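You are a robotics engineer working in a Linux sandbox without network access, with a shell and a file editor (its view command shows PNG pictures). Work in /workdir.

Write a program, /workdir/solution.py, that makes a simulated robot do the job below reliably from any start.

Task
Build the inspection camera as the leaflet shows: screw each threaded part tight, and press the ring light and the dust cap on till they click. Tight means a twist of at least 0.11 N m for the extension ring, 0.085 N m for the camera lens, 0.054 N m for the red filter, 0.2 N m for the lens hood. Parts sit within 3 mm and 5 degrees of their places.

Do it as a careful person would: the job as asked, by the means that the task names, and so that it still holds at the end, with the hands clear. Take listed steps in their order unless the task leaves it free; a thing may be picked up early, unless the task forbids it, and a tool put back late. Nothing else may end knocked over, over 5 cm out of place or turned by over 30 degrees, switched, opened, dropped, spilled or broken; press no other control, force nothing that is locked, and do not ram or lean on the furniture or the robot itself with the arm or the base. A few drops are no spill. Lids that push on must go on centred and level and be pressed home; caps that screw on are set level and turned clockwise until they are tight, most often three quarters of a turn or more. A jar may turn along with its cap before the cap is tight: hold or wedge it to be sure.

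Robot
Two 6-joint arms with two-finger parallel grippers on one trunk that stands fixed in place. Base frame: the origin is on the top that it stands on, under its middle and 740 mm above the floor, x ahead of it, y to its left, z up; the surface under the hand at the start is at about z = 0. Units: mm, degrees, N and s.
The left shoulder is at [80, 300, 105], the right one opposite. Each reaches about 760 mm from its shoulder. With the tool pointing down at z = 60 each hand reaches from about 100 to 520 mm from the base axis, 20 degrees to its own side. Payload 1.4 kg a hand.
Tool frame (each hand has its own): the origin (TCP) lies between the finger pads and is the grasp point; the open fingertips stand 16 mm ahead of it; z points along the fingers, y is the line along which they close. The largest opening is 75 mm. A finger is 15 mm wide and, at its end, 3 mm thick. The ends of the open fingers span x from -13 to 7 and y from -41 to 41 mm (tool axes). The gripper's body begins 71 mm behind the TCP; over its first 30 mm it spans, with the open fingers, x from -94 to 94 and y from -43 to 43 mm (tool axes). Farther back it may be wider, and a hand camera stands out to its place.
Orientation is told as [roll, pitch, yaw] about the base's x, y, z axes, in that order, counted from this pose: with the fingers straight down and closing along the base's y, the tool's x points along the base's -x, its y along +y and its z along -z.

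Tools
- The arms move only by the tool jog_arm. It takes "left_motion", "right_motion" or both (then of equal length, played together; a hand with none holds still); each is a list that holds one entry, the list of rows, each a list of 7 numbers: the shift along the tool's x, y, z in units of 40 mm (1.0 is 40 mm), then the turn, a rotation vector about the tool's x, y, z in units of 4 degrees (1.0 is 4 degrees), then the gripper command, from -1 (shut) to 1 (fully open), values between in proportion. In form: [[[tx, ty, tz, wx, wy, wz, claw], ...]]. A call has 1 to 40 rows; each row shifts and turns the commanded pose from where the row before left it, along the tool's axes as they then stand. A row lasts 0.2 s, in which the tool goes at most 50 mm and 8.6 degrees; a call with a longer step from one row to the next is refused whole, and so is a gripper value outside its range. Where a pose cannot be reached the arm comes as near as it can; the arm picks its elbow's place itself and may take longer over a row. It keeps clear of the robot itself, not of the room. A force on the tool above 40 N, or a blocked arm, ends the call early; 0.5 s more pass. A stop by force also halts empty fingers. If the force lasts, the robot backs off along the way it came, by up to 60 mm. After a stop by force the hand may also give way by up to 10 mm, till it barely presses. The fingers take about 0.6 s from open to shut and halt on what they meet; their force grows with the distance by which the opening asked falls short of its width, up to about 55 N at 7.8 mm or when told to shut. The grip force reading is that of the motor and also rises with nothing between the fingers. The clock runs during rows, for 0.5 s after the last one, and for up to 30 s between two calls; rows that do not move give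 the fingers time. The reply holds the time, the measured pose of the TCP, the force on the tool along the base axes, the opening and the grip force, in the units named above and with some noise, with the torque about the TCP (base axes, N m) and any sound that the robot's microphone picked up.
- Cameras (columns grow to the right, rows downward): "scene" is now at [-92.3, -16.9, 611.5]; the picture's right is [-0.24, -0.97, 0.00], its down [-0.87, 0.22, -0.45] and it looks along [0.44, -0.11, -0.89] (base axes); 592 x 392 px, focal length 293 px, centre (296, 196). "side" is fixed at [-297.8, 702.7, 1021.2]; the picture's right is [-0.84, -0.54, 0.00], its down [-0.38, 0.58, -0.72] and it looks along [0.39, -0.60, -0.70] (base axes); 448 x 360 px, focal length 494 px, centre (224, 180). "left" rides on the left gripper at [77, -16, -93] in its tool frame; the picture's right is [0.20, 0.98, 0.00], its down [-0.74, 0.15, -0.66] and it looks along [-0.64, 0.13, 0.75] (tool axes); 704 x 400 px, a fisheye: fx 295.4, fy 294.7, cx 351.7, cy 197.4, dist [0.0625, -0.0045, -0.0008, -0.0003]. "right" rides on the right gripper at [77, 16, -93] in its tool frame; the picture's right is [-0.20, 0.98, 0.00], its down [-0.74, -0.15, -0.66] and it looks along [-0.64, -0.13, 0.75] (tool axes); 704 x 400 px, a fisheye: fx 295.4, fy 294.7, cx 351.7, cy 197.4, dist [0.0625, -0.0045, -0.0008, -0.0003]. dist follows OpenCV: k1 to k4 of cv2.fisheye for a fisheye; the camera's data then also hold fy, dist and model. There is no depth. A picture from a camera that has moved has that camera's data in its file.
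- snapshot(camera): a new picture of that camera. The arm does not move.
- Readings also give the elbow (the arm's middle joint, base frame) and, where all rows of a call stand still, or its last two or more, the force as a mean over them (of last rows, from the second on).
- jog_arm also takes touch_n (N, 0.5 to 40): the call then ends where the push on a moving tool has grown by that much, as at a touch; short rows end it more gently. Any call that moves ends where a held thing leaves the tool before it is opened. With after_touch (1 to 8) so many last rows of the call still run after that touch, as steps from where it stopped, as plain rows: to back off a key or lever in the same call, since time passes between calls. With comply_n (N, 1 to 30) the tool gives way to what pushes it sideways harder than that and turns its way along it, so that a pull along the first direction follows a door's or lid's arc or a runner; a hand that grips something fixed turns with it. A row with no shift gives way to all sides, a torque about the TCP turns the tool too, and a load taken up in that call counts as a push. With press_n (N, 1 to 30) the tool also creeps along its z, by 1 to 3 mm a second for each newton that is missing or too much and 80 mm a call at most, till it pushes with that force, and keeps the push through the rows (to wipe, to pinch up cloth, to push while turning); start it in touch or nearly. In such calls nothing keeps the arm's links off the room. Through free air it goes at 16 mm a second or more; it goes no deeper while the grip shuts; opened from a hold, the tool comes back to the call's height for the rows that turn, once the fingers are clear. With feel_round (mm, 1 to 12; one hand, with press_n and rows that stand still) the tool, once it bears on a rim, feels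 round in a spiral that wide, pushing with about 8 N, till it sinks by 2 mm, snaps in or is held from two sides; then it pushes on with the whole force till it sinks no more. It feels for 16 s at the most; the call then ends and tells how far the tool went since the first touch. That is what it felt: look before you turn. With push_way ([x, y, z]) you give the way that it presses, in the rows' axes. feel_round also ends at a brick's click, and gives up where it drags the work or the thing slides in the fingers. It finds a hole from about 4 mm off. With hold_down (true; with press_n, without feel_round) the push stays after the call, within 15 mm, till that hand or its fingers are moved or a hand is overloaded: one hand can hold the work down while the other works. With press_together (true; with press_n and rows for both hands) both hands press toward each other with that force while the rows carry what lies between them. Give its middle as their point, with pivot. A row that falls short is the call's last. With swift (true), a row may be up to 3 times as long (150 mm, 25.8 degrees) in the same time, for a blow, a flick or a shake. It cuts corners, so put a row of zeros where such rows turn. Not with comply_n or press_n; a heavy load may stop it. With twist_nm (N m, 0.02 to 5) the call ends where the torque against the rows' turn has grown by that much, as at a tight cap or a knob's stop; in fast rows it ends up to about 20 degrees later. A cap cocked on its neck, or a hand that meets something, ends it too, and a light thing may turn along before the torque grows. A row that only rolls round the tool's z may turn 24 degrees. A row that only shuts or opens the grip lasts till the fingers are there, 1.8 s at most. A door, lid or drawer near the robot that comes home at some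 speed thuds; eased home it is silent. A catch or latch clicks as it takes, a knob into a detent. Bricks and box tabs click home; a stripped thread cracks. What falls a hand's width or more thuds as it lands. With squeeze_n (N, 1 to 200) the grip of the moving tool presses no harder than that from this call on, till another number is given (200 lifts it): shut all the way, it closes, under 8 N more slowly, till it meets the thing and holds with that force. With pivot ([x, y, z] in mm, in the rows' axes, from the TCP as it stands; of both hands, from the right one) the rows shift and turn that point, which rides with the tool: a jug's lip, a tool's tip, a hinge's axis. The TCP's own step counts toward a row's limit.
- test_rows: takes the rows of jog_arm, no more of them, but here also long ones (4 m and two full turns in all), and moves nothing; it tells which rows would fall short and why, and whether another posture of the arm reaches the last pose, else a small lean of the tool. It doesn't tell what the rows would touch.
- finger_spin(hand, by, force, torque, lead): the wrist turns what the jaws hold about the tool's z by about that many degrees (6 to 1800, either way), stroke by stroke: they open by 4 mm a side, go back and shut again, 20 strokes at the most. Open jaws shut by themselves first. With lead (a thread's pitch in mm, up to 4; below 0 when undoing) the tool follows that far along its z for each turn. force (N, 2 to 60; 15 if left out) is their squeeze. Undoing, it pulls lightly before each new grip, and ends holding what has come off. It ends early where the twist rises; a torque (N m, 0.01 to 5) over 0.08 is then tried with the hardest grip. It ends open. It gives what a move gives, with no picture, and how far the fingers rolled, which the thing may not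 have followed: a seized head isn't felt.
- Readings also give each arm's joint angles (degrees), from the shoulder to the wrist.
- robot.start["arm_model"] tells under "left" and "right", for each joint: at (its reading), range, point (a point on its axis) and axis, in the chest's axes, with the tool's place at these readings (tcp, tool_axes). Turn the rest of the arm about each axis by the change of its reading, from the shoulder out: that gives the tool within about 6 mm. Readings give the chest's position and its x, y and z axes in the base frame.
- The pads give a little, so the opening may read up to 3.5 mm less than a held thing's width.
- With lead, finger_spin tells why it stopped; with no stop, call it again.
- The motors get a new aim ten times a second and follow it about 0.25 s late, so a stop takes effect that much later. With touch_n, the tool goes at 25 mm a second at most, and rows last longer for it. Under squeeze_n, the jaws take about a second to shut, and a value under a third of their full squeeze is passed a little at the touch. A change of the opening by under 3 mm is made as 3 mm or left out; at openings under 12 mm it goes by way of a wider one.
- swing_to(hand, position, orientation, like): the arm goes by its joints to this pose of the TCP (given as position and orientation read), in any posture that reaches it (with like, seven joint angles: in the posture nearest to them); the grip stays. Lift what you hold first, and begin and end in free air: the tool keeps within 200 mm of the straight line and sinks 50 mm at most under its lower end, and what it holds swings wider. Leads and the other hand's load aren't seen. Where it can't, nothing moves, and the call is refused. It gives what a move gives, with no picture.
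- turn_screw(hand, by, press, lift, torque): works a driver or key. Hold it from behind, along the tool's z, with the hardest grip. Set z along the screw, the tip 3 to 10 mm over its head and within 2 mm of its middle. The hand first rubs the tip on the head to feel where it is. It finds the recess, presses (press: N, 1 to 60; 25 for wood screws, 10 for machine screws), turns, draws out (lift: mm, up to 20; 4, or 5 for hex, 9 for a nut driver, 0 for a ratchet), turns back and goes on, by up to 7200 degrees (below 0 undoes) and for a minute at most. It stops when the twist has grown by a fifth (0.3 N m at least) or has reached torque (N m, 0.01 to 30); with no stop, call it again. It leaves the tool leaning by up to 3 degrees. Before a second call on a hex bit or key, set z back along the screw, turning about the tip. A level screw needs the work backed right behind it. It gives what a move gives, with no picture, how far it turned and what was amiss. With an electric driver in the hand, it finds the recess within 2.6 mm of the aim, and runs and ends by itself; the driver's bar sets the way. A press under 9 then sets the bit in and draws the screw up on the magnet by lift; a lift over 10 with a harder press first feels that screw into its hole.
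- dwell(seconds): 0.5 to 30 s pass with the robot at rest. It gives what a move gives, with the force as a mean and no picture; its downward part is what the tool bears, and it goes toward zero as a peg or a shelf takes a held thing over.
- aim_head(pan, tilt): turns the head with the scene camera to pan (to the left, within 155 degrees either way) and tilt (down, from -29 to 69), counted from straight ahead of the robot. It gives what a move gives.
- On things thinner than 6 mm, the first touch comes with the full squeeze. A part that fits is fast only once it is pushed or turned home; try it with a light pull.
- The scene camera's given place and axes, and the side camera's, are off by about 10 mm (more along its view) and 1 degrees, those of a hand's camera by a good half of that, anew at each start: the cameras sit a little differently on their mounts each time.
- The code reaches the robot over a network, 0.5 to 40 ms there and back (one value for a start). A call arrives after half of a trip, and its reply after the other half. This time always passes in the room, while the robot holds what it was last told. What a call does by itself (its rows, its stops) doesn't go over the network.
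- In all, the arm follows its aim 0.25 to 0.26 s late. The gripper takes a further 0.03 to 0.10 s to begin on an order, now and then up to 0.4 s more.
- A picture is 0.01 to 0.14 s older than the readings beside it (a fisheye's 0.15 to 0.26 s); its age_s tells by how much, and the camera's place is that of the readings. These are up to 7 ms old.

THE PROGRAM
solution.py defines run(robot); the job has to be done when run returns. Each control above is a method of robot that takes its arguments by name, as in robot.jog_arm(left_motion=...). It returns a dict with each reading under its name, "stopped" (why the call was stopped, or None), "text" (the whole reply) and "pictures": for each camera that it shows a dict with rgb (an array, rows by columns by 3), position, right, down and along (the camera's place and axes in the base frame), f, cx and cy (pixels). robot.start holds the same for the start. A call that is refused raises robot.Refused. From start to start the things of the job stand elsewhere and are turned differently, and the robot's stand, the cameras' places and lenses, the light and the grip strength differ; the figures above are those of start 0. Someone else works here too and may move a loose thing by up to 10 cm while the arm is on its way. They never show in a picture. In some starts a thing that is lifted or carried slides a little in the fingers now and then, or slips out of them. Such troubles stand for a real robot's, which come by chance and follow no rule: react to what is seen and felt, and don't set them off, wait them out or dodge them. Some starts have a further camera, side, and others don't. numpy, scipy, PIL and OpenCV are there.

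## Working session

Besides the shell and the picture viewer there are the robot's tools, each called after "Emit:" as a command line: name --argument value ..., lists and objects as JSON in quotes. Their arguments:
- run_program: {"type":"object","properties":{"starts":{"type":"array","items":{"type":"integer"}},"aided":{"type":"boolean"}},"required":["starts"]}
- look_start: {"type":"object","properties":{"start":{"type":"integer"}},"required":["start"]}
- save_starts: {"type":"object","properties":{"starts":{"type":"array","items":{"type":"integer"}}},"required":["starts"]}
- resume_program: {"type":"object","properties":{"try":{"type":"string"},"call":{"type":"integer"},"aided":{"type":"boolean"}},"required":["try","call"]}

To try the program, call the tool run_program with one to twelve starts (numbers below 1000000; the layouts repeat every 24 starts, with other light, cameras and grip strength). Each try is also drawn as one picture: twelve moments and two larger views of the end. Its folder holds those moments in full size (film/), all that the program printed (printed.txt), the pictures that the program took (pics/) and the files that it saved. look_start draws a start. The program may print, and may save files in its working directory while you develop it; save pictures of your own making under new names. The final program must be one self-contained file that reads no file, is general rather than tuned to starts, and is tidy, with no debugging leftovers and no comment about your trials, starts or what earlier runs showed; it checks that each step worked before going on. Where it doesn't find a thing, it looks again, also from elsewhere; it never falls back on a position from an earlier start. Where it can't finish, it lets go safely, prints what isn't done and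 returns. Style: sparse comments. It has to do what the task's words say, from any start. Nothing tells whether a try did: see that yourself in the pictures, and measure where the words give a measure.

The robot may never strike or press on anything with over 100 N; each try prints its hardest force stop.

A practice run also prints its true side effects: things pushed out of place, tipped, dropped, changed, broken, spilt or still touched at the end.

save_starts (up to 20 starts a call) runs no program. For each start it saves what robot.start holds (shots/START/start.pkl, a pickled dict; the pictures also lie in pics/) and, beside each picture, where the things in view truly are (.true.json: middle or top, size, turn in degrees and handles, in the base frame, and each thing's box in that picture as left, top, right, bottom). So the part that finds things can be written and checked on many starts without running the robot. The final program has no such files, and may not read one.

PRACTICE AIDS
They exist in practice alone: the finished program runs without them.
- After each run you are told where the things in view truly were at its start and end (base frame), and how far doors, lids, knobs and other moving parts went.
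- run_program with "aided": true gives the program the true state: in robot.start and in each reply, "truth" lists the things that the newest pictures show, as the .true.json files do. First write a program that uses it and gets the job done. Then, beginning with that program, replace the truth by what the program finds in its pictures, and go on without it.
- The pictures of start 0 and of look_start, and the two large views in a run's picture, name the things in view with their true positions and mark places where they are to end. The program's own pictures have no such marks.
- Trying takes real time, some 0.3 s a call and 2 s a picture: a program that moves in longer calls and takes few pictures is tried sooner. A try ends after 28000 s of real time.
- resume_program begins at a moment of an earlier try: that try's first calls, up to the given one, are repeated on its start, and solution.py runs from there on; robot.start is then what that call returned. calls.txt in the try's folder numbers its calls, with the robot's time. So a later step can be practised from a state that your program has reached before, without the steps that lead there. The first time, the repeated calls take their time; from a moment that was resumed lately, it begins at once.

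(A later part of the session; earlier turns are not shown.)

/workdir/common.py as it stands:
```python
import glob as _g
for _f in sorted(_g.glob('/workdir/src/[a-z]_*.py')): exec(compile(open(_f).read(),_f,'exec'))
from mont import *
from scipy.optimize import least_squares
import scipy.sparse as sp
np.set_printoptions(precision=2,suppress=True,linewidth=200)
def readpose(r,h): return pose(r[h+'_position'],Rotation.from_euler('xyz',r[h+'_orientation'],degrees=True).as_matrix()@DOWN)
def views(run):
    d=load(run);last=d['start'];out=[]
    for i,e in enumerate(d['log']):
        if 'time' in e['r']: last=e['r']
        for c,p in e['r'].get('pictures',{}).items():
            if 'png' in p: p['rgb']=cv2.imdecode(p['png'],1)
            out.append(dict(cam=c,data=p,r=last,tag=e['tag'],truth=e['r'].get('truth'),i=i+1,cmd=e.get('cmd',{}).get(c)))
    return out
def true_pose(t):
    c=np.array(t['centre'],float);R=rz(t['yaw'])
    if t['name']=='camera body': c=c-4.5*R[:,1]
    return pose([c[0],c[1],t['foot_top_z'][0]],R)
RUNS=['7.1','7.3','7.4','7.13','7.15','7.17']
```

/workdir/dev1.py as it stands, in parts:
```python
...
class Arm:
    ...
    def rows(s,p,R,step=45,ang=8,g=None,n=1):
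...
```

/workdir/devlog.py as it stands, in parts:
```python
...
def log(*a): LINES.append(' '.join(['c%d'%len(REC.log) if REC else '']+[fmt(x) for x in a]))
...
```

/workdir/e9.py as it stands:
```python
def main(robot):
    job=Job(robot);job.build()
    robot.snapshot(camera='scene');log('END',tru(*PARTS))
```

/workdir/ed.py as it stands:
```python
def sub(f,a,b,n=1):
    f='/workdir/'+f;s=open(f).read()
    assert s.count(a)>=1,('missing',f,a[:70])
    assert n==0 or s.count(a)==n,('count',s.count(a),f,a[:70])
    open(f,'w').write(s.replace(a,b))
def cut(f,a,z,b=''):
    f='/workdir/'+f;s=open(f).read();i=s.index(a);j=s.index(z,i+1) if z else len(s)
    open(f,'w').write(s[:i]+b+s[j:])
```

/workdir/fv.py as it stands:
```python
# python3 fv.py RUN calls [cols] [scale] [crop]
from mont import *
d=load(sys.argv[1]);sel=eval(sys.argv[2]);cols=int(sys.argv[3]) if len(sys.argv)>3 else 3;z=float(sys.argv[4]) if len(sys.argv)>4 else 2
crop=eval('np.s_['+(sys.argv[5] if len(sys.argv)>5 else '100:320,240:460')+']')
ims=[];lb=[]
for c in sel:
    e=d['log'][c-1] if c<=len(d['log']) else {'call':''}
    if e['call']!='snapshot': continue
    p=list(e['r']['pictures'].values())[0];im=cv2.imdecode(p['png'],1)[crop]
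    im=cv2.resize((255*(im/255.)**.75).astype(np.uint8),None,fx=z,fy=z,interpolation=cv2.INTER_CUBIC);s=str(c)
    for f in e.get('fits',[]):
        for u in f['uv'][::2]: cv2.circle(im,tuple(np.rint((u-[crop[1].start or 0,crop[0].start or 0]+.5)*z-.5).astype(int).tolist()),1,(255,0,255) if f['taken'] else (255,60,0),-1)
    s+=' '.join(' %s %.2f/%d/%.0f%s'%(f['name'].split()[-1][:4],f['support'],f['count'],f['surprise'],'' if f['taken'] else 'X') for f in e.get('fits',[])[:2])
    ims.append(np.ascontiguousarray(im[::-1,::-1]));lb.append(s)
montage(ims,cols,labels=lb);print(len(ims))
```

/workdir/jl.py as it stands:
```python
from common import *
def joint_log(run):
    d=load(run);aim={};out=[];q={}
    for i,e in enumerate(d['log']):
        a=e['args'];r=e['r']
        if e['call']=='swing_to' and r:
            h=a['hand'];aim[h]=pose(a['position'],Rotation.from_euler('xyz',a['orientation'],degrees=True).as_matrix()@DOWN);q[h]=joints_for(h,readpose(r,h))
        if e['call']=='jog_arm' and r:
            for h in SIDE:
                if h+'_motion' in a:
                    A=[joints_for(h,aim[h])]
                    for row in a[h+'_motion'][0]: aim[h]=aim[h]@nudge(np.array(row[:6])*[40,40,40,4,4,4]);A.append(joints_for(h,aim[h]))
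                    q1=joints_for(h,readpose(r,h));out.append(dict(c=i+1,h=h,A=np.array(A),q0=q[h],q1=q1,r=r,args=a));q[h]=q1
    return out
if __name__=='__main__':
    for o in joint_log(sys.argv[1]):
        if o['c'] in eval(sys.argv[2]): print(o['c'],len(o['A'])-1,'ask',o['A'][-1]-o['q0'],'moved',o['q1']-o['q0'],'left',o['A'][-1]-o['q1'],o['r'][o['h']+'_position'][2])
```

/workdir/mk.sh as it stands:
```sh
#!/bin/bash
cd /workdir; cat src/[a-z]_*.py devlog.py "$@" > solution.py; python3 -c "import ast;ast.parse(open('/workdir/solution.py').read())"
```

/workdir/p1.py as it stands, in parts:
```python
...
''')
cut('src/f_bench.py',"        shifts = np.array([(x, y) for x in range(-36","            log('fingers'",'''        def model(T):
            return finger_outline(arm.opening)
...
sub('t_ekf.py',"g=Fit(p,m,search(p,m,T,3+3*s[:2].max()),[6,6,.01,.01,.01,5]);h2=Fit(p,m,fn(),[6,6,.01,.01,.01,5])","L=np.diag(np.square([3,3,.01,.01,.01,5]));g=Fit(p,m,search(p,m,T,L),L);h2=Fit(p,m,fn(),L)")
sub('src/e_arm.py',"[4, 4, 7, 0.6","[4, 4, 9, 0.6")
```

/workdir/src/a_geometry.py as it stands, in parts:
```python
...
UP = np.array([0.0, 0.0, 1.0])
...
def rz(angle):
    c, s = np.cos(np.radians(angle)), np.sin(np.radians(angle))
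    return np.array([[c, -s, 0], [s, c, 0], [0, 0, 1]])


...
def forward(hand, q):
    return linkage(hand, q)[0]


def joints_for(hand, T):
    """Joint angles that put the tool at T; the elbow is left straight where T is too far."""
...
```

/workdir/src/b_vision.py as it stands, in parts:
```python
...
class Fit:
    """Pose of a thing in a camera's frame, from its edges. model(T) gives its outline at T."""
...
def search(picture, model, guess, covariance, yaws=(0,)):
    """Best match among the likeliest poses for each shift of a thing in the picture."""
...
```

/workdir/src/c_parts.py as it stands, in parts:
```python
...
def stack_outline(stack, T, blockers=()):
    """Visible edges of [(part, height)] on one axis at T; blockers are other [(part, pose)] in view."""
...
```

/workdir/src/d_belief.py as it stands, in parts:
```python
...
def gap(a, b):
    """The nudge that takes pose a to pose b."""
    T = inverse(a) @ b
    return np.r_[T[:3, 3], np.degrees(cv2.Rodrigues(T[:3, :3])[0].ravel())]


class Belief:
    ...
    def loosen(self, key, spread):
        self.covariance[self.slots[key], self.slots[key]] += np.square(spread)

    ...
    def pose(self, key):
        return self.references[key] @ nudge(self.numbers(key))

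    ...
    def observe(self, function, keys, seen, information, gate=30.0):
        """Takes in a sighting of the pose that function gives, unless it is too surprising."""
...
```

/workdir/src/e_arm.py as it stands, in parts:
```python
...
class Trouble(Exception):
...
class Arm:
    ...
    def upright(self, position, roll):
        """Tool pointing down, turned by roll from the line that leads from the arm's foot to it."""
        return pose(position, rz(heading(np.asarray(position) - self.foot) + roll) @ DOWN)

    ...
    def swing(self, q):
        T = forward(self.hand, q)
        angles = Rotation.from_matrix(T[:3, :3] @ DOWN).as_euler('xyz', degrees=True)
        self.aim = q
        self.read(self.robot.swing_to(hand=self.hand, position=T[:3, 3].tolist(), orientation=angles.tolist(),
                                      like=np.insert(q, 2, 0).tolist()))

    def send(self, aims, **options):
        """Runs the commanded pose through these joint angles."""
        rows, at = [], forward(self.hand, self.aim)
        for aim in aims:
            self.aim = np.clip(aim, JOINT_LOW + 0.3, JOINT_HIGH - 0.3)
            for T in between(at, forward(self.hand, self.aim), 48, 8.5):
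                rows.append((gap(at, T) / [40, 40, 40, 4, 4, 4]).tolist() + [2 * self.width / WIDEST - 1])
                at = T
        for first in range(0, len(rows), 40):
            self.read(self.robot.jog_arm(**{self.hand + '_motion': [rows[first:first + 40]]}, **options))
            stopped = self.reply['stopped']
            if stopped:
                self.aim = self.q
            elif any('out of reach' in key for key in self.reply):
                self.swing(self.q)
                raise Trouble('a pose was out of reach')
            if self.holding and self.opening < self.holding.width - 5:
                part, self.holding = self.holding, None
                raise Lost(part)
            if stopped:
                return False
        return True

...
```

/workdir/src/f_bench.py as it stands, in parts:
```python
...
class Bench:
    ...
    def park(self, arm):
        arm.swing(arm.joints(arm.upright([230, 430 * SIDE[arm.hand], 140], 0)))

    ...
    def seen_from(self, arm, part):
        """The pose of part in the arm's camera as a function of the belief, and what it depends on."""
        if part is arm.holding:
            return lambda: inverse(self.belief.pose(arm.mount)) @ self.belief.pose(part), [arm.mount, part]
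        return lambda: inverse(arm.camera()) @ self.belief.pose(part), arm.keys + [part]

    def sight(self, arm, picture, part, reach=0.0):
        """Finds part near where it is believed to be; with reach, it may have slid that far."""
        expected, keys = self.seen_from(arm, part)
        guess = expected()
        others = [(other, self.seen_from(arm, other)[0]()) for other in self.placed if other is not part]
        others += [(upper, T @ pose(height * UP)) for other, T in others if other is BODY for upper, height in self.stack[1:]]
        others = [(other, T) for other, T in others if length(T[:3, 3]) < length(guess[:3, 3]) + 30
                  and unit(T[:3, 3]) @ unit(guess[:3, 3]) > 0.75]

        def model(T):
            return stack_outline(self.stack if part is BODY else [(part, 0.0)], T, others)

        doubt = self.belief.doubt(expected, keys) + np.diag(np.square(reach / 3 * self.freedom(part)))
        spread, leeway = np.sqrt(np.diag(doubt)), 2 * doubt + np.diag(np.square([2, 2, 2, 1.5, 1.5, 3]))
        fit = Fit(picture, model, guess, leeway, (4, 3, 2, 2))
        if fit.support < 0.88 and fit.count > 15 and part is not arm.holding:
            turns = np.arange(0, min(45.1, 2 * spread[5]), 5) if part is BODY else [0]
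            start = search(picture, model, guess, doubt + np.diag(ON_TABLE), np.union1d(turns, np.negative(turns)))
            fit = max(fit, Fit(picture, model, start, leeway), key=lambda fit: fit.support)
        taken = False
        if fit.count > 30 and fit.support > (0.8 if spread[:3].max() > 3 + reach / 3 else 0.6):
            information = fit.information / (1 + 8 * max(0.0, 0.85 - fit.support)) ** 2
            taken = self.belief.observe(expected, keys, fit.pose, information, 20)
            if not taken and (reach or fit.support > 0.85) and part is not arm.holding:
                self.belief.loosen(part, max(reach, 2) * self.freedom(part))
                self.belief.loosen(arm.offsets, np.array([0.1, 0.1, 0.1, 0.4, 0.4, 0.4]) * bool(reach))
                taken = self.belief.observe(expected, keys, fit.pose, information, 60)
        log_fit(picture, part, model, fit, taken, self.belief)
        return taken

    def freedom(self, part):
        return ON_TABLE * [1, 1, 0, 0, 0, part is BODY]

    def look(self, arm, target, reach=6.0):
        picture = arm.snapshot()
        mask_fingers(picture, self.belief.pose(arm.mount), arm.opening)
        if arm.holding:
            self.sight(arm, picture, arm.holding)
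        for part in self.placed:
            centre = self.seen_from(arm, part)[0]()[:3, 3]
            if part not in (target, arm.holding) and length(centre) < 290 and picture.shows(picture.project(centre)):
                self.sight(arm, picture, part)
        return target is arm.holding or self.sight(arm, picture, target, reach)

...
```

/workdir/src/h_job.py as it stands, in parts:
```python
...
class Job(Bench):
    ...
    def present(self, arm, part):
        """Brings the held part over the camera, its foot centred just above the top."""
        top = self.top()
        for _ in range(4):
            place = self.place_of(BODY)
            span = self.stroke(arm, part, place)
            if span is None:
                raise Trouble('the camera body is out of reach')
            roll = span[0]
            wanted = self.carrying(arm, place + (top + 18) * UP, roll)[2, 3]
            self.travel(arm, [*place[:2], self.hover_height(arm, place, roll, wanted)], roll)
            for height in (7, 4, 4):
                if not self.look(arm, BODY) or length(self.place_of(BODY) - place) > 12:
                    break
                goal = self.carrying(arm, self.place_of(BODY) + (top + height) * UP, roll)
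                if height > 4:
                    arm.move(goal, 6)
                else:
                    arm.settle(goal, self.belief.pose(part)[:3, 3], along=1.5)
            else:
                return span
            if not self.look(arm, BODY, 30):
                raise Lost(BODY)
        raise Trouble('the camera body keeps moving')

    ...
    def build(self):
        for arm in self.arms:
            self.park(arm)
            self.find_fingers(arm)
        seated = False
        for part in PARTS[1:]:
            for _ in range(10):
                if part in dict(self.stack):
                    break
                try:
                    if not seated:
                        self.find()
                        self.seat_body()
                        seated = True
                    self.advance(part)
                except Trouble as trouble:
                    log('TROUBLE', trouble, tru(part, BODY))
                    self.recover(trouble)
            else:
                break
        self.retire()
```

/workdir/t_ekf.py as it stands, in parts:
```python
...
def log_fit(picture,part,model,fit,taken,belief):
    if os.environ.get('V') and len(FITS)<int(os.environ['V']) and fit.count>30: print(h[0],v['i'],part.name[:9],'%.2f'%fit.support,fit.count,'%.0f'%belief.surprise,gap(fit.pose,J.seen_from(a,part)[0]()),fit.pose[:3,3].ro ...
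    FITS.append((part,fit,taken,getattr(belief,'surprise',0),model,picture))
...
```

```bash
cd /workdir; for d in runs/013_*; do echo $d; grep -E "SPOT|TROUBLE|NOARM|CRASH|Error|!" $d/dev.txt | cut -c1-150 | sed 's/the commanded pose.*//'; done
```

```text
runs/013_start1
c12 SPOT [(' body', 13), (' ring', 16), (' lens', 16), ('ilter', 18), ('light', 15), (' ring', 13), (' hood', 14), ('t cap', 17)]
c66   ! jog_arm stopped in row 9 (right hand): the held thing left the tool; 
c70 TROUBLE the camera lens is not where it was tool [229.89 -431.30 140.89] lens 288,-56,-6 y-84 t90
runs/013_start3
c12 SPOT [(' body', 15), (' ring', 22), (' lens', 20), ('ilter', 20), ('light', 17), (' ring', 16), (' hood', 19), ('t cap', 17)]
c81   ! jog_arm  {'left hand out of reach, approached as far as the arm can': "row 2 (row 2: the arm would meet the robot's body; short by 5.0 mm and 
c86 TROUBLE a pose was out of reach tool [227.89 428.50 138.52] filter 159,214,0 y-178 t0
c92   ! jog_arm  {'left hand out of reach, approached as far as the arm can': "row 1 (row 1: the arm would meet the robot's body; short by 5.0 mm and 
c97 TROUBLE a pose was out of reach tool [228.39 430.17 139.98] filter 159,214,0 y-178 t0
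c117   ! jog_arm stopped in row 17 (right hand): the held thing left the tool; 
c121 TROUBLE the ring light is not where it was tool [230.57 -428.68 139.59] light 264,-119,0 y-165 t0
runs/013_start5
c12 SPOT [(' body', 18), (' ring', 27), (' lens', 14), ('ilter', 29), ('light', 19), (' ring', 17), (' hood', 19), ('t cap', 28)]
c115 TROUBLE the ring light is not where it was tool [231.16 -431.56 141.52] light 218,-89,0 y36 t0
c199   ! jog_arm  {'left hand out of reach, approached as far as the arm can': "row 11 (row 11: the arm would meet the robot's body; short by 5.0 mm a
c204 TROUBLE a pose was out of reach tool [230.48 429.92 139.50] cap 184,292,0 y-78 t0
c207   ! jog_arm  {'left hand out of reach, approached as far as the arm can': "row 3 (row 3: the arm would meet the robot's body; short by 13.0 mm an
c212 TROUBLE a pose was out of reach tool [232.09 430.58 138.97] cap 184,292,0 y-78 t0
runs/013_start6
c12 SPOT [(' body', 11), (' ring', 9), (' lens', 11), ('ilter', 11), ('light', 17), (' ring', 12), (' hood', 15), ('t cap', 15)]
runs/013_start7
c12 SPOT [(' body', 6), (' ring', 5), (' lens', 5), ('ilter', 3), ('light', 4), (' ring', 0), (' hood', 9), ('t cap', 3)]
runs/013_start9
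c12 SPOT [(' body', 14), (' ring', 15), (' lens', 19), ('ilter', 14), ('light', 14), (' ring', 15), (' hood', 15), ('t cap', 13)]
c163 TROUBLE the lens hood is not where it was tool [231.40 -429.95 140.35] hood 315,-22,0 y108 t0
```

```bash
cd /workdir; cat > t1.py <<'E'
import re,glob,numpy as np
for f in sorted(glob.glob('runs/013_*/dev.txt')):
    print(f[5:16],end=' ');seq=[]
    for l in open(f):
        m=re.match(r'c(\d+) HELD (.....) (\w+) \[(.*)\] (\d+) (.*)',l)
        if m:
            if m[3]=='up': seq.append([m[2],m[1],[]])
            seq[-1][2].append([*map(float,m[4].split()),int(m[5])])
    for n,c,v in seq:
        v=np.array(v);print(n.strip(),'c'+c,'z',v[:,2].round().astype(int).tolist(),'t',v[:,3].astype(int).tolist(),end='; ')
    print()
E
python3 t1.py | sed 's/, /,/g'; cat runs/013_start*/printed.txt | head; grep -h "meet" runs/013_start3/dev.txt | head -1
```

```text
013_start1/ ring c29 z [0,1,0,0] t [0,0,1,0]; lens c65 z [0] t [1]; ilter c86 z [1,2,2,2] t [1,0,0,0]; light c114 z [-1,0,0,1] t [1,1,1,1]; ring c143 z [0,1,-1,0] t [0,1,0,1]; hood c170 z [0,1,0,0] t [1,1,0,1]; t cap c199 z [1,0,0,0] t [0,1,1,1]; 
013_start3/ ring c32 z [-1,-2,-1,-1] t [0,2,1,1]; lens c61 z [0,1,1,2] t [0,1,0,0]; light c114 z [0,-2] t [1,0]; light c132 z [24,26,25,24] t [1,1,0,0]; ring c157 z [0,-1,0,-2] t [0,0,0,0]; hood c192 z [-1,8,6,7] t [0,2,1,1]; t cap c225 z [0,0,1] t [1,1,1]; 
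013_start5/ ring c29 z [1,1,1,1] t [0,1,0,1]; lens c62 z [1,0,1,0] t [0,0,0,1]; ilter c90 z [0,-1,0,0] t [2,2,2,2]; light c127 z [1,0,1] t [1,0,0]; ring c156 z [0,2,0,1] t [1,0,0,1]; hood c183 z [0,1,0,0] t [1,0,0,1]; 
013_start6/ ring c29 z [1,0,-1,0] t [1,1,0,1]; lens c54 z [-1,0,0,-1] t [0,1,0,1]; ilter c81 z [0,1,0,0] t [0,0,1,1]; light c115 z [0,0,-1,-1] t [1,0,0,0]; ring c142 z [-1,-1,-1,-1] t [0,1,0,0]; hood c172 z [0,0,-1,0] t [1,0,0,0]; t cap c202 z [0,0,-1,-1] t [0,1,1,1]; 
013_start7/ ring c34 z [2,2,1,3] t [1,2,1,2]; lens c68 z [-1,0,1,0] t [0,1,0,1]; ilter c95 z [-2,-1,-1,0] t [0,1,1,1]; light c123 z [0,-1,0,0] t [1,1,0,0]; ring c151 z [0,0,0,1] t [1,0,1,0]; hood c175 z [1,1,0,0] t [0,0,0,1]; t cap c212 z [1,1,0,1] t [1,1,1,1]; 
013_start9/ ring c30 z [-1,-1,-1,-1] t [0,1,0,1]; lens c56 z [0,0,-1,0] t [1,1,1,1]; ilter c82 z [1,2,0,0] t [0,0,1,1]; light c115 z [1,1,2,1] t [0,0,0,1]; ring c140 z [-1,-2,-3,-3] t [1,1,0,0]; hood c174 z [-2,1,1,2] t [1,2,2,2]; t cap c208 z [0,-1,-1,0] t [0,1,0,1]; 
c81   ! jog_arm  {'left hand out of reach, approached as far as the arm can': "row 2 (row 2: the arm would meet the robot's body; short by 5.0 mm and 0.0 degrees)"}
```

```bash
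cd /workdir; grep -E "c(12[0-9]|13[0-9]|19[0-9]|18[0-9]) " runs/013_start3/dev.txt | cut -c1-120; grep -E "c(17[0-9]) " runs/013_start9/dev.txt | cut -c1-120; python3 fv.py 13.3 "(114,116,125,128,129,132,134,192,194,32,61,157,225)" 6 1.2 "60:320,220:480"
```

```text
c121 TROUBLE the ring light is not where it was tool [230.57 -428.68 139.59] light 264,-119,0 y-165 t0
c130 picked ring light right 108.00 53.20 [-0.88 0.00 -0.40]
c132 HELD light up [-1.09 -0.41 24.47] 1 53.20
c134 HELD light 0 [3.49 0.11 25.77] 1 53.20
c136 HELD light 1 [3.35 1.61 25.06] 0 53.20
c138 HELD light 2 [1.40 1.22 23.66] 0 53.20
c190 picked lens hood left 108.00 57.20 [-0.16 0.00 -0.61]
c192 HELD  hood up [-0.04 -0.35 -1.16] 0 57.20
c194 HELD  hood 0 [-0.98 0.64 7.52] 2 57.00
c196 HELD  hood 1 [-0.20 -0.23 6.27] 1 57.00
c198 HELD  hood 2 [0.12 -0.47 7.22] 1 57.00
c172 picked lens hood right 108.00 57.60 [0.23 0.00 -0.87]
c174 HELD  hood up [0.38 0.09 -1.50] 1 57.60
c176 HELD  hood 0 [0.57 1.01 0.70] 2 57.20
c178 HELD  hood 1 [-0.55 0.33 1.48] 2 57.20
11
```

View /workdir/v/a.png

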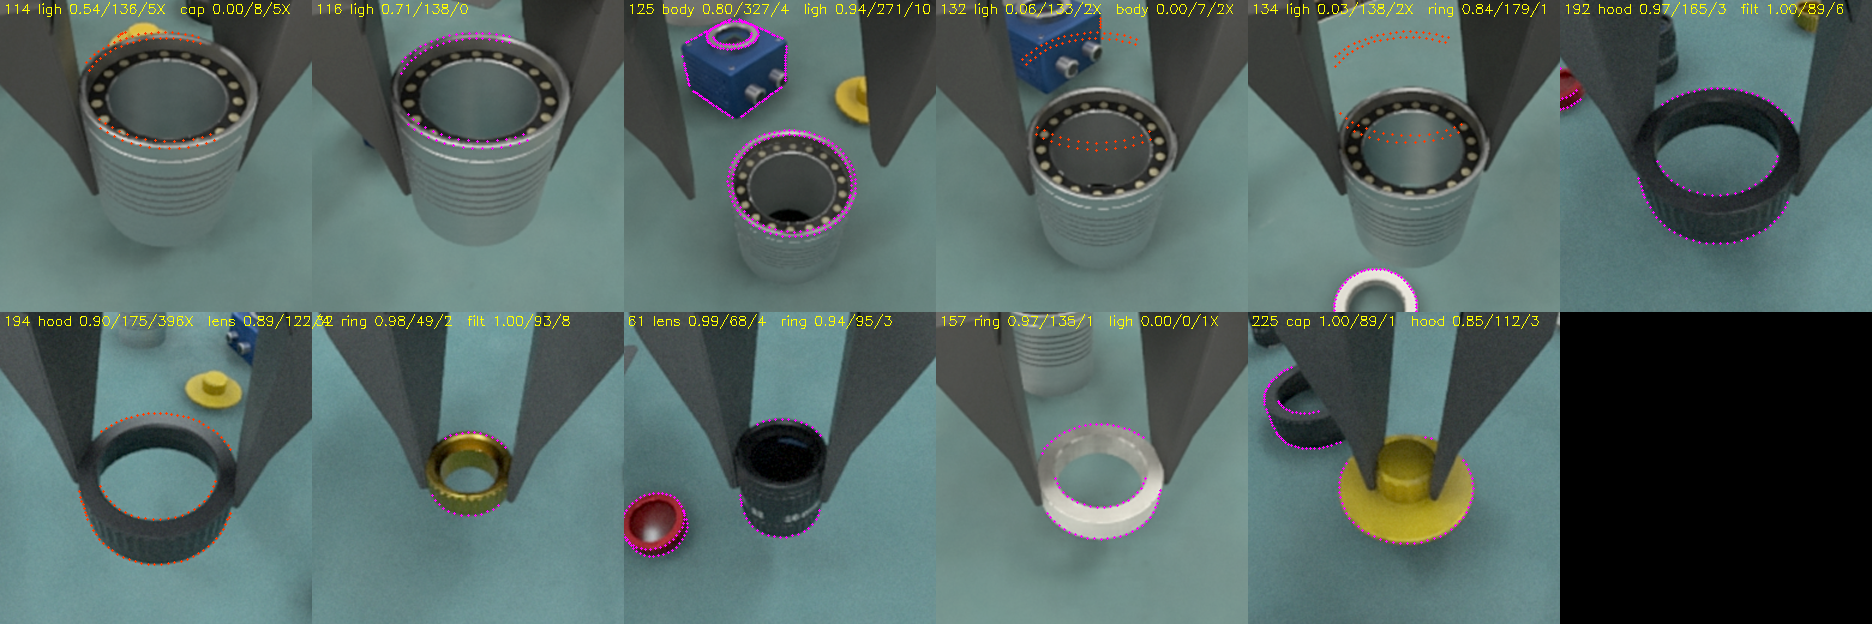

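```bash
cd /workdir; python3 - <<'E'
from ed import *
cut('src/e_arm.py',"            if stopped:\n                self.aim = self.q","            if self.holding and self.opening","""            short = any('out of reach' in key for key in self.reply)
            if stopped or short:
                self.swing(self.q)
            if short:
                raise Trouble('a pose was out of reach')
""")
sub('src/f_bench.py',"    def freedom(self, part):",'''    def watch_load(self, arm, picture):
        """Follows the held part, which may have slid along the fingers."""
        part = arm.holding
        expected, keys = self.seen_from(arm, part)

        def fit_at(slide):
            return Fit(picture, lambda T: stack_outline([(part, 0.0)], T), expected() @ pose(-slide * UP),
                       np.diag(np.square([0.7, 0.3, 2, 0.5, 1.5, 1])), (4, 3, 2))

        fit = fit_at(0)
        if fit.support < 0.7:
            slid = max((fit_at(slide) for slide in np.arange(3, part.height - part.grip, 3)), key=lambda fit: fit.support)
            fit = slid if slid.support > max(0.7, fit.support + 0.25) else fit
        taken = fit.support > 0.7
        if fit.support > 0.7:
            drop = abs(gap(expected(), fit.pose)[2])
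            self.belief.loosen(part, drop * (drop > 1) * np.array([0.1, 0, 1, 0, 0.2, 0]))
            taken = self.belief.observe(expected, keys, fit.pose, fit.information / 2)
        log_fit(picture, part, lambda T: stack_outline([(part, 0.0)], T), fit, taken, self.belief)

    def freedom(self, part):''')
sub('src/f_bench.py',"self.sight(arm, picture, arm.holding)","self.watch_load(arm, picture)")
sub('src/f_bench.py'," and part is not arm.holding:",":",2)
sub('src/h_job.py',"        for _ in range(10):\n                if part in dict","        for _ in range(4):\n                if part in dict")
E
cat > e11.py <<'E'
def main(robot):
    import re
    job=Job(robot);arm=job.arms[0]
    for a in job.arms: job.park(a)
    for bearing in (-45,45):
      arm.swing(joints_for('left',arm.upright(arm.foot+rz(bearing)@[230,0,110],0)))
      for z in ((20,60,100) if bearing<0 else (20,)):
        out=[]
        for roll in range(-108,109,18):
            at=forward('left',arm.aim);rows=[];R=[230]+list(range(190,40,-5))
            for r in R:
                T=arm.upright(arm.foot+rz(bearing)@[r,0,z],roll);rows.append((gap(at,T)/[40,40,40,4,4,4]).tolist()+[0.5]);at=T
            rep=robot.test_rows(left_motion=[rows]);t=rep['text']
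            if roll==0: log(t[:600])
            m=re.search(r'row (\d+):? ([^;]*)',t)
            out.append((R[int(m[1])-1],m[2][-6:]) if m else None)
        log('MIN',bearing,z,out)
E
./mk.sh e11.py
```

```text
(no output)
```

Emit:
run_program --starts '[6]' --aided true

```text
start 6: the program ran to its end; ended at 6 s after 56 calls; force stops 0; side effects: none; picture: runs/014_start6/film.png
truly, at the start (base frame, mm): camera body middle [211.0, -147.0, 24.0], turned 159.0 degrees; diffuser ring middle [306.0, -173.0, 6.0], turned -93.0 degrees; extension ring middle [127.0, 131.0, 8.0], turned -81.0 degrees; camera lens middle [393.0, 132.0, 19.0], turned 18.0 degrees; red filter middle [261.0, 133.0, 6.0], turned -8.0 degrees; ring light middle [389.0, -297.0, 29.0], turned 105.0 degrees; lens hood middle [299.0, 56.0, 11.0], turned -59.0 degrees; dust cap middle [389.0, -39.0, 10.0], turned -114.0 degrees; leaflet middle [565.0, -77.0, 133.0], turned -91.0 degrees
truly, at the end (base frame, mm): camera body middle [211.0, -147.0, 24.0], turned 159.0 degrees; diffuser ring middle [306.0, -173.0, 6.0], turned -93.0 degrees; extension ring middle [127.0, 131.0, 8.0], turned -81.0 degrees; camera lens middle [393.0, 132.0, 19.0], turned 18.0 degrees; red filter middle [261.0, 133.0, 6.0], turned -8.0 degrees; ring light middle [389.0, -297.0, 29.0], turned 105.0 degrees; lens hood middle [299.0, 56.0, 11.0], turned -59.0 degrees; dust cap middle [389.0, -39.0, 10.0], turned -114.0 degrees
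```

```bash
cd /workdir; head -c 700 runs/014*/dev.txt; grep MIN runs/014*/dev.txt | tr -d "'(),"; ./mk.sh e9.py
```

```text
c10 left hand would fall short: row 8, 9, 10, 11, 12, 13, 14, 15, 16, 17, 18, 19, 20, 21, 22, 23, 24, 25, 26, 27, 28, 29, 30, 31 (row 8: the arm would meet the robot's body; short by 4.0 mm and 0.0 degrees; no clear posture reaches the last pose from here)
c16 MIN -45 20 [(155, 's body'), (145, 's body'), (130, 's body'), (130, 's body'), (140, 's body'), (160, 's body'), (160, 's body'), (125, 's body'), (85, 's body'), (105, 's body'), (120, 's body'), (125, 's body'), (135, 's body')]
c23 left hand would fall short: row 12, 13, 14, 15, 16, 17, 18, 19, 20, 21, 22, 23, 24, 25, 26, 27, 28, 29, 30, 31 (row 12: the arm would meet the robot's body; short by 5.0 mm and 0.0 degrees; no clear postc16 MIN -45 20 [155 s body 145 s body 130 s body 130 s body 140 s body 160 s body 160 s body 125 s body 85 s body 105 s body 120 s body 125 s body 135 s body]
c29 MIN -45 60 [130 s body 120 s body 120 s body 115 s body 125 s body 145 s body 140 s body 90 s body 85 s body 105 s body 120 s body 125 s body 130 s body]
c42 MIN -45 100 [115 s body 110 s body 105 s body 100 s body 85 s body 100 s body 100 s body 70 s body 85 s body 100 s body 110 s body 110 s body 115 s body]
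c56 MIN 45 20 [135 s body 125 s body 120 s body 105 s body 140 s body 160 s body 160 s body 120 s body 120 s body 130 s body 130 s body 140 s body 155 s body]
```

Emit:
run_program --starts '[6,4]' --aided true

```text
start 6: the program ran to its end; ended at 1579 s after 1020 calls; force stops 0; side effects: none; picture: runs/015_start6/film.png
truly, at the start (base frame, mm): camera body middle [211.0, -147.0, 24.0], turned 159.0 degrees; diffuser ring middle [306.0, -173.0, 6.0], turned -93.0 degrees; extension ring middle [127.0, 131.0, 8.0], turned -81.0 degrees; camera lens middle [393.0, 132.0, 19.0], turned 18.0 degrees; red filter middle [261.0, 133.0, 6.0], turned -8.0 degrees; ring light middle [389.0, -297.0, 29.0], turned 105.0 degrees; lens hood middle [299.0, 56.0, 11.0], turned -59.0 degrees; dust cap middle [389.0, -39.0, 10.0], turned -114.0 degrees; leaflet middle [565.0, -77.0, 133.0], turned -91.0 degrees
truly, at the end (base frame, mm): camera body middle [187.0, -21.0, 24.0], turned 94.0 degrees; diffuser ring middle [192.0, -20.0, 100.0], turned -55.0 degrees; extension ring middle [192.0, -20.0, 52.0], turned -144.0 degrees; camera lens middle [192.0, -20.0, 75.0], turned -81.0 degrees; red filter middle [192.0, -20.0, 97.0], turned -46.0 degrees; ring light middle [192.0, -20.0, 71.0], turned 171.0 degrees; lens hood middle [275.0, -12.0, 11.0], turned -61.0 degrees; dust cap middle [389.0, -39.0, 10.0], turned -114.0 degrees

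start 4: the program ran to its end; ended at 944 s after 671 calls; force stops 0; side effects: none; picture: runs/015_start4/film.png
truly, at the start (base frame, mm): camera body middle [215.0, -95.0, 24.0], turned 80.0 degrees; diffuser ring middle [262.0, -1.0, 6.0], turned -7.0 degrees; extension ring middle [325.0, 170.0, 8.0], turned -143.0 degrees; camera lens middle [262.0, 180.0, 19.0], turned 125.0 degrees; red filter middle [118.0, 68.0, 6.0], turned 22.0 degrees; ring light middle [306.0, -96.0, 29.0], turned 104.0 degrees; lens hood middle [332.0, -243.0, 11.0], turned -31.0 degrees; dust cap middle [282.0, 93.0, 10.0], turned -15.0 degrees; leaflet middle [558.0, 42.0, 133.0], turned -94.0 degrees
truly, at the end (base frame, mm): camera body middle [176.0, -44.0, 24.0], turned 63.0 degrees; diffuser ring middle [262.0, -1.0, 6.0], turned -7.0 degrees; extension ring middle [180.0, -47.0, 53.0], turned 127.0 degrees; camera lens middle [180.0, -47.0, 78.0], turned -145.0 degrees; red filter middle [117.0, 62.0, 6.0], turned 22.0 degrees; ring light middle [306.0, -96.0, 29.0], turned 104.0 degrees; lens hood middle [332.0, -243.0, 11.0], turned -31.0 degrees; dust cap middle [282.0, 93.0, 10.0], turned -15.0 degrees
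```

```bash
cd /workdir; grep -vE "spot|fingers|  tight" runs/015_start6/dev.txt | sed 's/; the commanded pose.*//' | cut -c1-140 | head -80
```

```text
c27 picked camera body right 111.20 55.60 [0.96 0.00 0.05]
c37 carried camera body right [188.00 -26.00 0.00]
c52 picked extension ring left 108.00 30.20 [0.17 0.00 0.05]
c64 over [-0.3 -0.1 51.4] r108.1 F-0,-0,-1 T 0.02 op30.2 d-0.02 ring 192,-32,52 y-79 t0 | body 194,-32,0 y159 t0
c65 down [0.1 0.5 46.9] r108.2 F0,-1,0 T -0.02 op30.2 d0.79 ring 194,-31,48 y-79 t0 | body 194,-32,0 y159 t0
c66 stirred [0.3 1.5 45.4] r108.1 F-1,1,1 T 0.02 op30.2 d0.01 ring 194,-31,47 y-79 t0 | body 194,-31,0 y159 t0
c68   ! jog_arm stopped in row 5 (left hand): the torque grew by the amount asked
c69 turned [0.6 1.1 45.7] r90.9 F-1,1,0 T 0.03 op30.0 d-0.66 ring 194,-31,47 y-96 t1 | body 194,-31,0 y159 t0
c124   ! jog_arm stopped in row 29 (left hand): the torque grew by the amount asked
c125 turned [1.8 2.3 68.7] r-58.2 F-0,-0,0 T 0.02 op30.0 d-0.77 ring 192,-26,46 y58 t0 | body 192,-26,0 y155 t0
c179   ! jog_arm stopped in row 33 (left hand): the torque grew by the amount asked
c180 turned [1.3 0.2 68.0] r-86.0 F-0,-0,0 T -0.01 op29.4 d-0.13 ring 196,-30,46 y-171 t0 | body 196,-30,0 y155 t0
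c232   ! jog_arm stopped in row 31 (left hand): the torque grew by the amount asked
c233 turned [2.0 3.8 67.9] r-71.1 F1,-1,-1 T 0.04 op30.0 d-0.75 ring 196,-33,45 y-18 t0 | body 196,-33,0 y152 t0
c287   ! jog_arm stopped in row 5 (left hand): the torque grew by the amount asked
c288 turned [-0.7 -1.1 68.0] r93.6 F-0,1,1 T 0.07 op30.0 d-0.89 ring 198,-39,45 y-67 t0 | body 198,-39,0 y150 t0
c343   ! jog_arm stopped in row 6 (left hand): the torque grew by the amount asked
c344 turned [-0.0 0.2 67.8] r82.7 F0,1,1 T 0.05 op30.0 d-0.49 ring 197,-37,45 y-133 t0 | body 197,-36,0 y148 t0
c398   ! jog_arm stopped in row 7 (left hand): the torque grew by the amount asked
c399 turned [-0.3 -0.4 68.2] r83.5 F-0,2,1 T 0.04 op29.8 d-0.46 ring 197,-34,45 y156 t1 | body 197,-33,0 y146 t0
c454   ! jog_arm stopped in row 8 (left hand): the torque grew by the amount asked
c455 turned [-0.1 0.5 68.8] r68.6 F-1,1,1 T 0.04 op30.0 d-0.33 ring 196,-32,44 y59 t0 | body 197,-32,0 y145 t0
c508   ! jog_arm stopped in row 3 (left hand): the torque grew by the amount asked
c509 turned [-0.4 -0.9 68.2] r97.4 F-0,1,-0 T 0.00 op30.0 d-0.01 ring 197,-31,44 y-7 t0 | body 197,-31,0 y144 t0
c564   ! jog_arm stopped in row 8 (left hand): the torque grew by the amount asked
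c565 turned [1.1 -0.7 68.0] r74.2 F-0,0,-1 T 0.02 op30.0 d-0.37 ring 197,-30,44 y-85 t0 | body 197,-29,0 y144 t0
c574 done [-0.1 0.0 66.1] r71.6 F-0,-1,18 T 0.22 op30.0 d-2.57 ring 197,-30,44 y-87 t0 | body 197,-29,0 y143 t0
c578 MOUNTED True ring 197,-30,44 y-87 t0 | body 197,-29,0 y143 t0
c586 picked camera lens left 108.00 31.10 [-0.02 0.00 -0.59]
c602 over [0.3 0.0 63.5] r108.0 F1,-2,-1 T 0.00 op31.1 d0.35 lens 196,-29,63 y-24 t0 | body 197,-29,0 y143 t0
c603 down [0.1 0.3 59.2] r108.0 F2,-1,4 T 0.00 op31.1 d0.22 lens 196,-29,59 y-24 t0 | body 196,-29,0 y143 t0
c604 stirred [0.2 0.9 58.7] r107.9 F-1,2,2 T 0.03 op31.1 d0.02 lens 196,-29,59 y-24 t0 | body 196,-29,0 y143 t0
c606 turned [-0.3 0.5 58.3] r-107.6 F1,-2,9 T 0.05 op30.9 d-0.87 lens 196,-29,58 y120 t0 | body 197,-28,0 y142 t0
c615   ! jog_arm stopped in row 17 (left hand): the torque grew by the amount asked
c616 turned [1.6 1.4 93.1] r10.5 F-1,2,0 T 0.02 op30.9 d-0.46 lens 196,-29,58 y23 t0 | body 196,-29,0 y144 t0
c674   ! jog_arm stopped in row 7 (left hand): the torque grew by the amount asked
c675 turned [0.6 0.1 92.4] r74.3 F-0,-0,0 T -0.01 op30.9 d-0.06 lens 198,-30,58 y-53 t0 | body 198,-30,0 y143 t0
c731 turned [0.9 0.2 92.9] r-107.7 F2,-2,8 T 0.03 op30.9 d-1.18 lens 196,-24,57 y58 t0 | body 196,-25,0 y139 t0
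c739   ! jog_arm stopped in row 5 (left hand): the torque grew by the amount asked
c740 turned [-0.7 -1.0 93.6] r92.5 F0,1,-0 T 0.02 op30.9 d-0.89 lens 196,-25,57 y43 t1 | body 196,-25,0 y139 t0
c792 turned [1.5 0.2 92.3] r-107.9 F2,-2,9 T 0.06 op30.9 d-1.16 lens 191,-19,57 y152 t0 | body 191,-19,0 y132 t0
c802 turned [-2.3 1.1 92.1] r-106.7 F-1,-2,9 T 0.27 op31.1 d-1.95 lens 190,-18,56 y-62 t0 | body 190,-18,0 y113 t0
c813   ! jog_arm stopped in row 4 (left hand): the torque grew by the amount asked
c814 turned [1.2 -1.8 93.6] r98.9 F-0,1,1 T 0.04 op30.9 d-0.43 lens 191,-20,56 y-71 t0 | body 190,-20,0 y103 t0
c818 done [-0.5 -1.5 91.9] r98.1 F0,0,17 T 0.19 op30.9 d-2.21 lens 191,-20,56 y-72 t0 | body 190,-20,0 y103 t0
c822 MOUNTED True lens 191,-20,56 y-72 t0 | body 190,-20,0 y103 t0
c831 picked red filter left 108.00 30.20 [0.65 0.00 0.58]
c846 over [-0.1 0.3 97.3] r107.8 F1,-1,-1 T 0.04 op30.2 d0.02 filter 191,-19,98 y-37 t1 | body 190,-20,0 y103 t0
c847 down [1.6 0.6 91.9] r107.6 F1,-1,1 T 0.03 op30.2 d-0.60 filter 191,-19,93 y-37 t0 | body 190,-19,0 y103 t0
c848 stirred [1.4 1.3 91.1] r107.6 F-1,2,3 T 0.00 op30.2 d-0.02 filter 191,-19,93 y-37 t0 | body 190,-19,0 y103 t0
c850 turned [-0.6 0.5 91.0] r-107.6 F1,-2,10 T 0.02 op30.2 d-0.82 filter 191,-19,92 y107 t0 | body 190,-19,0 y103 t0
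c861 turned [-0.4 0.6 113.3] r-107.7 F0,-2,10 T 0.04 op30.4 d-1.09 filter 191,-19,92 y-108 t0 | body 190,-19,0 y103 t0
c873 turned [-0.1 0.2 112.5] r-107.6 F1,-1,10 T 0.06 op30.9 d-1.49 filter 191,-19,92 y37 t0 | body 190,-19,0 y103 t0
c881 turned [1.1 0.5 113.3] r-108.2 F1,-3,9 T 0.05 op30.9 d-0.82 filter 191,-19,91 y-180 t0 | body 190,-19,0 y103 t0
c891 turned [-0.1 0.5 112.9] r-107.2 F1,-2,9 T 0.15 op30.7 d-1.82 filter 191,-19,91 y-35 t0 | body 190,-19,0 y103 t0
c904   ! jog_arm stopped in row 3 (left hand): the torque grew by the amount asked
c905 turned [-0.7 -2.3 114.8] r97.5 F1,-0,-0 T -0.04 op30.2 d0.02 filter 192,-21,91 y-46 t0 | body 191,-21,0 y94 t0
c909 done [-1.2 -1.9 113.5] r96.7 F0,-1,17 T 0.15 op30.2 d-2.03 filter 192,-20,91 y-46 t0 | body 191,-21,0 y94 t0
c913 MOUNTED True filter 192,-20,91 y-46 t0 | body 191,-21,0 y94 t0
c923 picked ring light right 108.00 53.30 [-0.60 0.00 -0.67]
c942 over [-0.0 -0.2 105.5] r108.3 F-0,0,-0 T -0.01 op53.3 d0.00 light 192,-21,106 y171 t0 | body 191,-21,0 y94 t0
c943 down [-0.2 -2.0 98.6] r108.8 F-0,1,-0 T 0.00 op53.3 d0.62 light 192,-22,99 y171 t1 | body 191,-21,0 y94 t0
c944 stirred [-1.0 -2.6 90.1] r108.9 F1,2,-0 T -0.04 op53.3 d0.86 light 191,-22,90 y172 t1 | body 191,-21,0 y94 t0
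c945 deep [-0.0 0.2 46.9] r108.5 F-1,1,5 T 0.02 op53.3 d-0.83 light 192,-20,47 y171 t0 | body 191,-21,0 y94 t0
c947 press 8 [-1.4 0.4 46.6] r108.4 F-0,1,5 T 0.03 op53.1 d-0.07 light 192,-20,47 y171 t0 | body 191,-21,0 y94 t0
c948 press 14 [-2.2 0.3 45.3] r108.3 F0,1,9 T -0.02 op53.1 d-0.06 light 192,-20,47 y171 t0 | body 191,-21,0 y94 t0
c949 press 20 [-2.3 0.1 42.8] r108.2 F-0,1,16 T -0.04 op53.1 d0.04 light 192,-20,44 y171 t0 | body 191,-21,0 y94 t0
c950   ! jog_arm  {'heard': 'snap'}
c950 press 26 [-3.6 -2.2 37.8] r108.2 F-1,-1,21 T 0.00 op53.1 d-0.03 light 192,-20,42 y171 t0 | body 191,-21,0 y94 t0
c951 press 32 [-5.0 -2.5 34.5] r108.1 F-0,-0,28 T 0.00 op53.1 d0.22 light 192,-20,42 y171 t0 | body 191,-21,0 y94 t0
c951 done [-5.0 -2.5 34.5] r108.1 F-0,-0,28 T 0.00 op53.1 d0.22 light 192,-20,42 y171 t0 | body 191,-21,0 y94 t0
c955 MOUNTED True light 192,-20,42 y171 t0 | body 192,-21,0 y94 t0
c962 picked diffuser ring right 108.00 47.50 [-0.14 0.00 -0.97]
c981 over [0.6 0.3 106.4] r107.9 F0,0,-0 T -0.01 op47.5 d-0.05 ring 192,-20,107 y-55 t0 | body 192,-21,0 y94 t0
c982 down [0.1 -0.3 101.7] r108.0 F0,0,1 T 0.01 op47.5 d0.27 ring 192,-21,102 y-55 t0 | body 192,-21,0 y94 t0
c983 stirred [0.5 -0.4 95.6] r108.2 F1,3,2 T -0.02 op47.5 d0.64 ring 192,-21,96 y-55 t1 | body 191,-21,0 y94 t0
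c984 done [-0.3 -0.9 95.4] r108.2 F-0,0,4 T -0.04 op47.5 d-0.04 ring 192,-21,96 y-55 t1 | body 191,-21,0 y94 t0
c988 MOUNTED True ring 192,-20,94 y-55 t0 | body 191,-21,0 y94 t0
c997 TROUBLE the lens hood is not where it was hood 275,-12,0 y-61 t0 | body 191,-21,0 y94 t0
c1017 TROUBLE there is no way to bring the lens hood nearer hood 275,-12,0 y-61 t0 | body 191,-21,0 y94 t0
```

```bash
cd /workdir; grep -vE "spot|fingers|  tight|turned|torque grew" runs/015_start4/dev.txt | sed 's/; the commanded pose.*//' | cut -c1-140 | tail -16; python3 fv.py 15.4 "range(570,671)" 8 1 "90:320,235:465" ; python3 jl.py 15.6 "range(925,942)" | awk '{print $1,$2}' | tr '\n' ' '
```

```text
c58 over [0.5 0.1 50.2] r107.9 F0,-0,-1 T 0.03 op30.2 d0.01 ring 173,-45,50 y-141 t1 | body 171,-45,0 y81 t0
c59 down [-0.3 0.9 46.3] r107.7 F0,-0,3 T -0.02 op30.2 d-0.57 ring 171,-44,47 y-142 t0 | body 171,-44,0 y82 t0
c60 stirred [-0.6 1.0 46.0] r107.8 F-0,1,4 T -0.01 op30.2 d-0.18 ring 172,-44,47 y-142 t0 | body 171,-44,0 y82 t0
c329 done [-2.6 -5.3 66.4] r-119.3 F0,2,18 T 0.01 op30.0 d-1.86 ring 176,-43,45 y-55 t1 | body 176,-42,0 y67 t1
c333 MOUNTED True ring 177,-42,45 y-55 t0 | body 176,-42,0 y67 t0
c341 picked camera lens left 108.00 30.80 [1.16 0.00 -0.85]
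c354 over [-0.1 -0.4 62.7] r108.1 F1,-1,-1 T -0.02 op30.8 d0.01 lens 177,-42,61 y84 t0 | body 177,-42,0 y67 t0
c355 down [-0.7 0.6 60.6] r108.1 F1,-1,2 T 0.00 op30.8 d0.55 lens 177,-41,60 y84 t1 | body 177,-42,0 y67 t0
c356 stirred [-0.8 1.2 60.5] r108.1 F-1,1,2 T 0.03 op30.8 d-0.11 lens 177,-41,60 y84 t0 | body 177,-42,0 y67 t0
c399 done [-2.2 -4.5 60.3] r-119.5 F0,2,17 T 0.00 op31.1 d-1.58 lens 178,-49,59 y-145 t3 | body 179,-47,0 y63 t3
c403 MOUNTED True lens 180,-46,59 y-145 t0 | body 180,-46,0 y63 t0
c471 TROUBLE the red filter keeps moving filter 118,68,0 y22 t0 | body 180,-46,0 y63 t0
c536 TROUBLE the red filter keeps moving filter 118,68,0 y22 t0 | body 180,-46,0 y63 t0
c601 TROUBLE the red filter keeps moving filter 118,68,0 y22 t0 | body 180,-46,0 y63 t0
c668 TROUBLE the red filter keeps moving filter 117,62,0 y22 t0 | body 180,-46,0 y63 t0
c671 END body 180,-46,0 y63 t0 | ring 180,-47,45 y127 t0 | lens 180,-47,59 y-145 t0 | filter 117,62,0 y22 t0 | light 306,-96,0 y104 t0 | rin
24
925 22 927 5 929 5 930 5 931 5 932 5 933 5 934 5 935 5 937 5 938 5 939 5 940 5 941 5 
```

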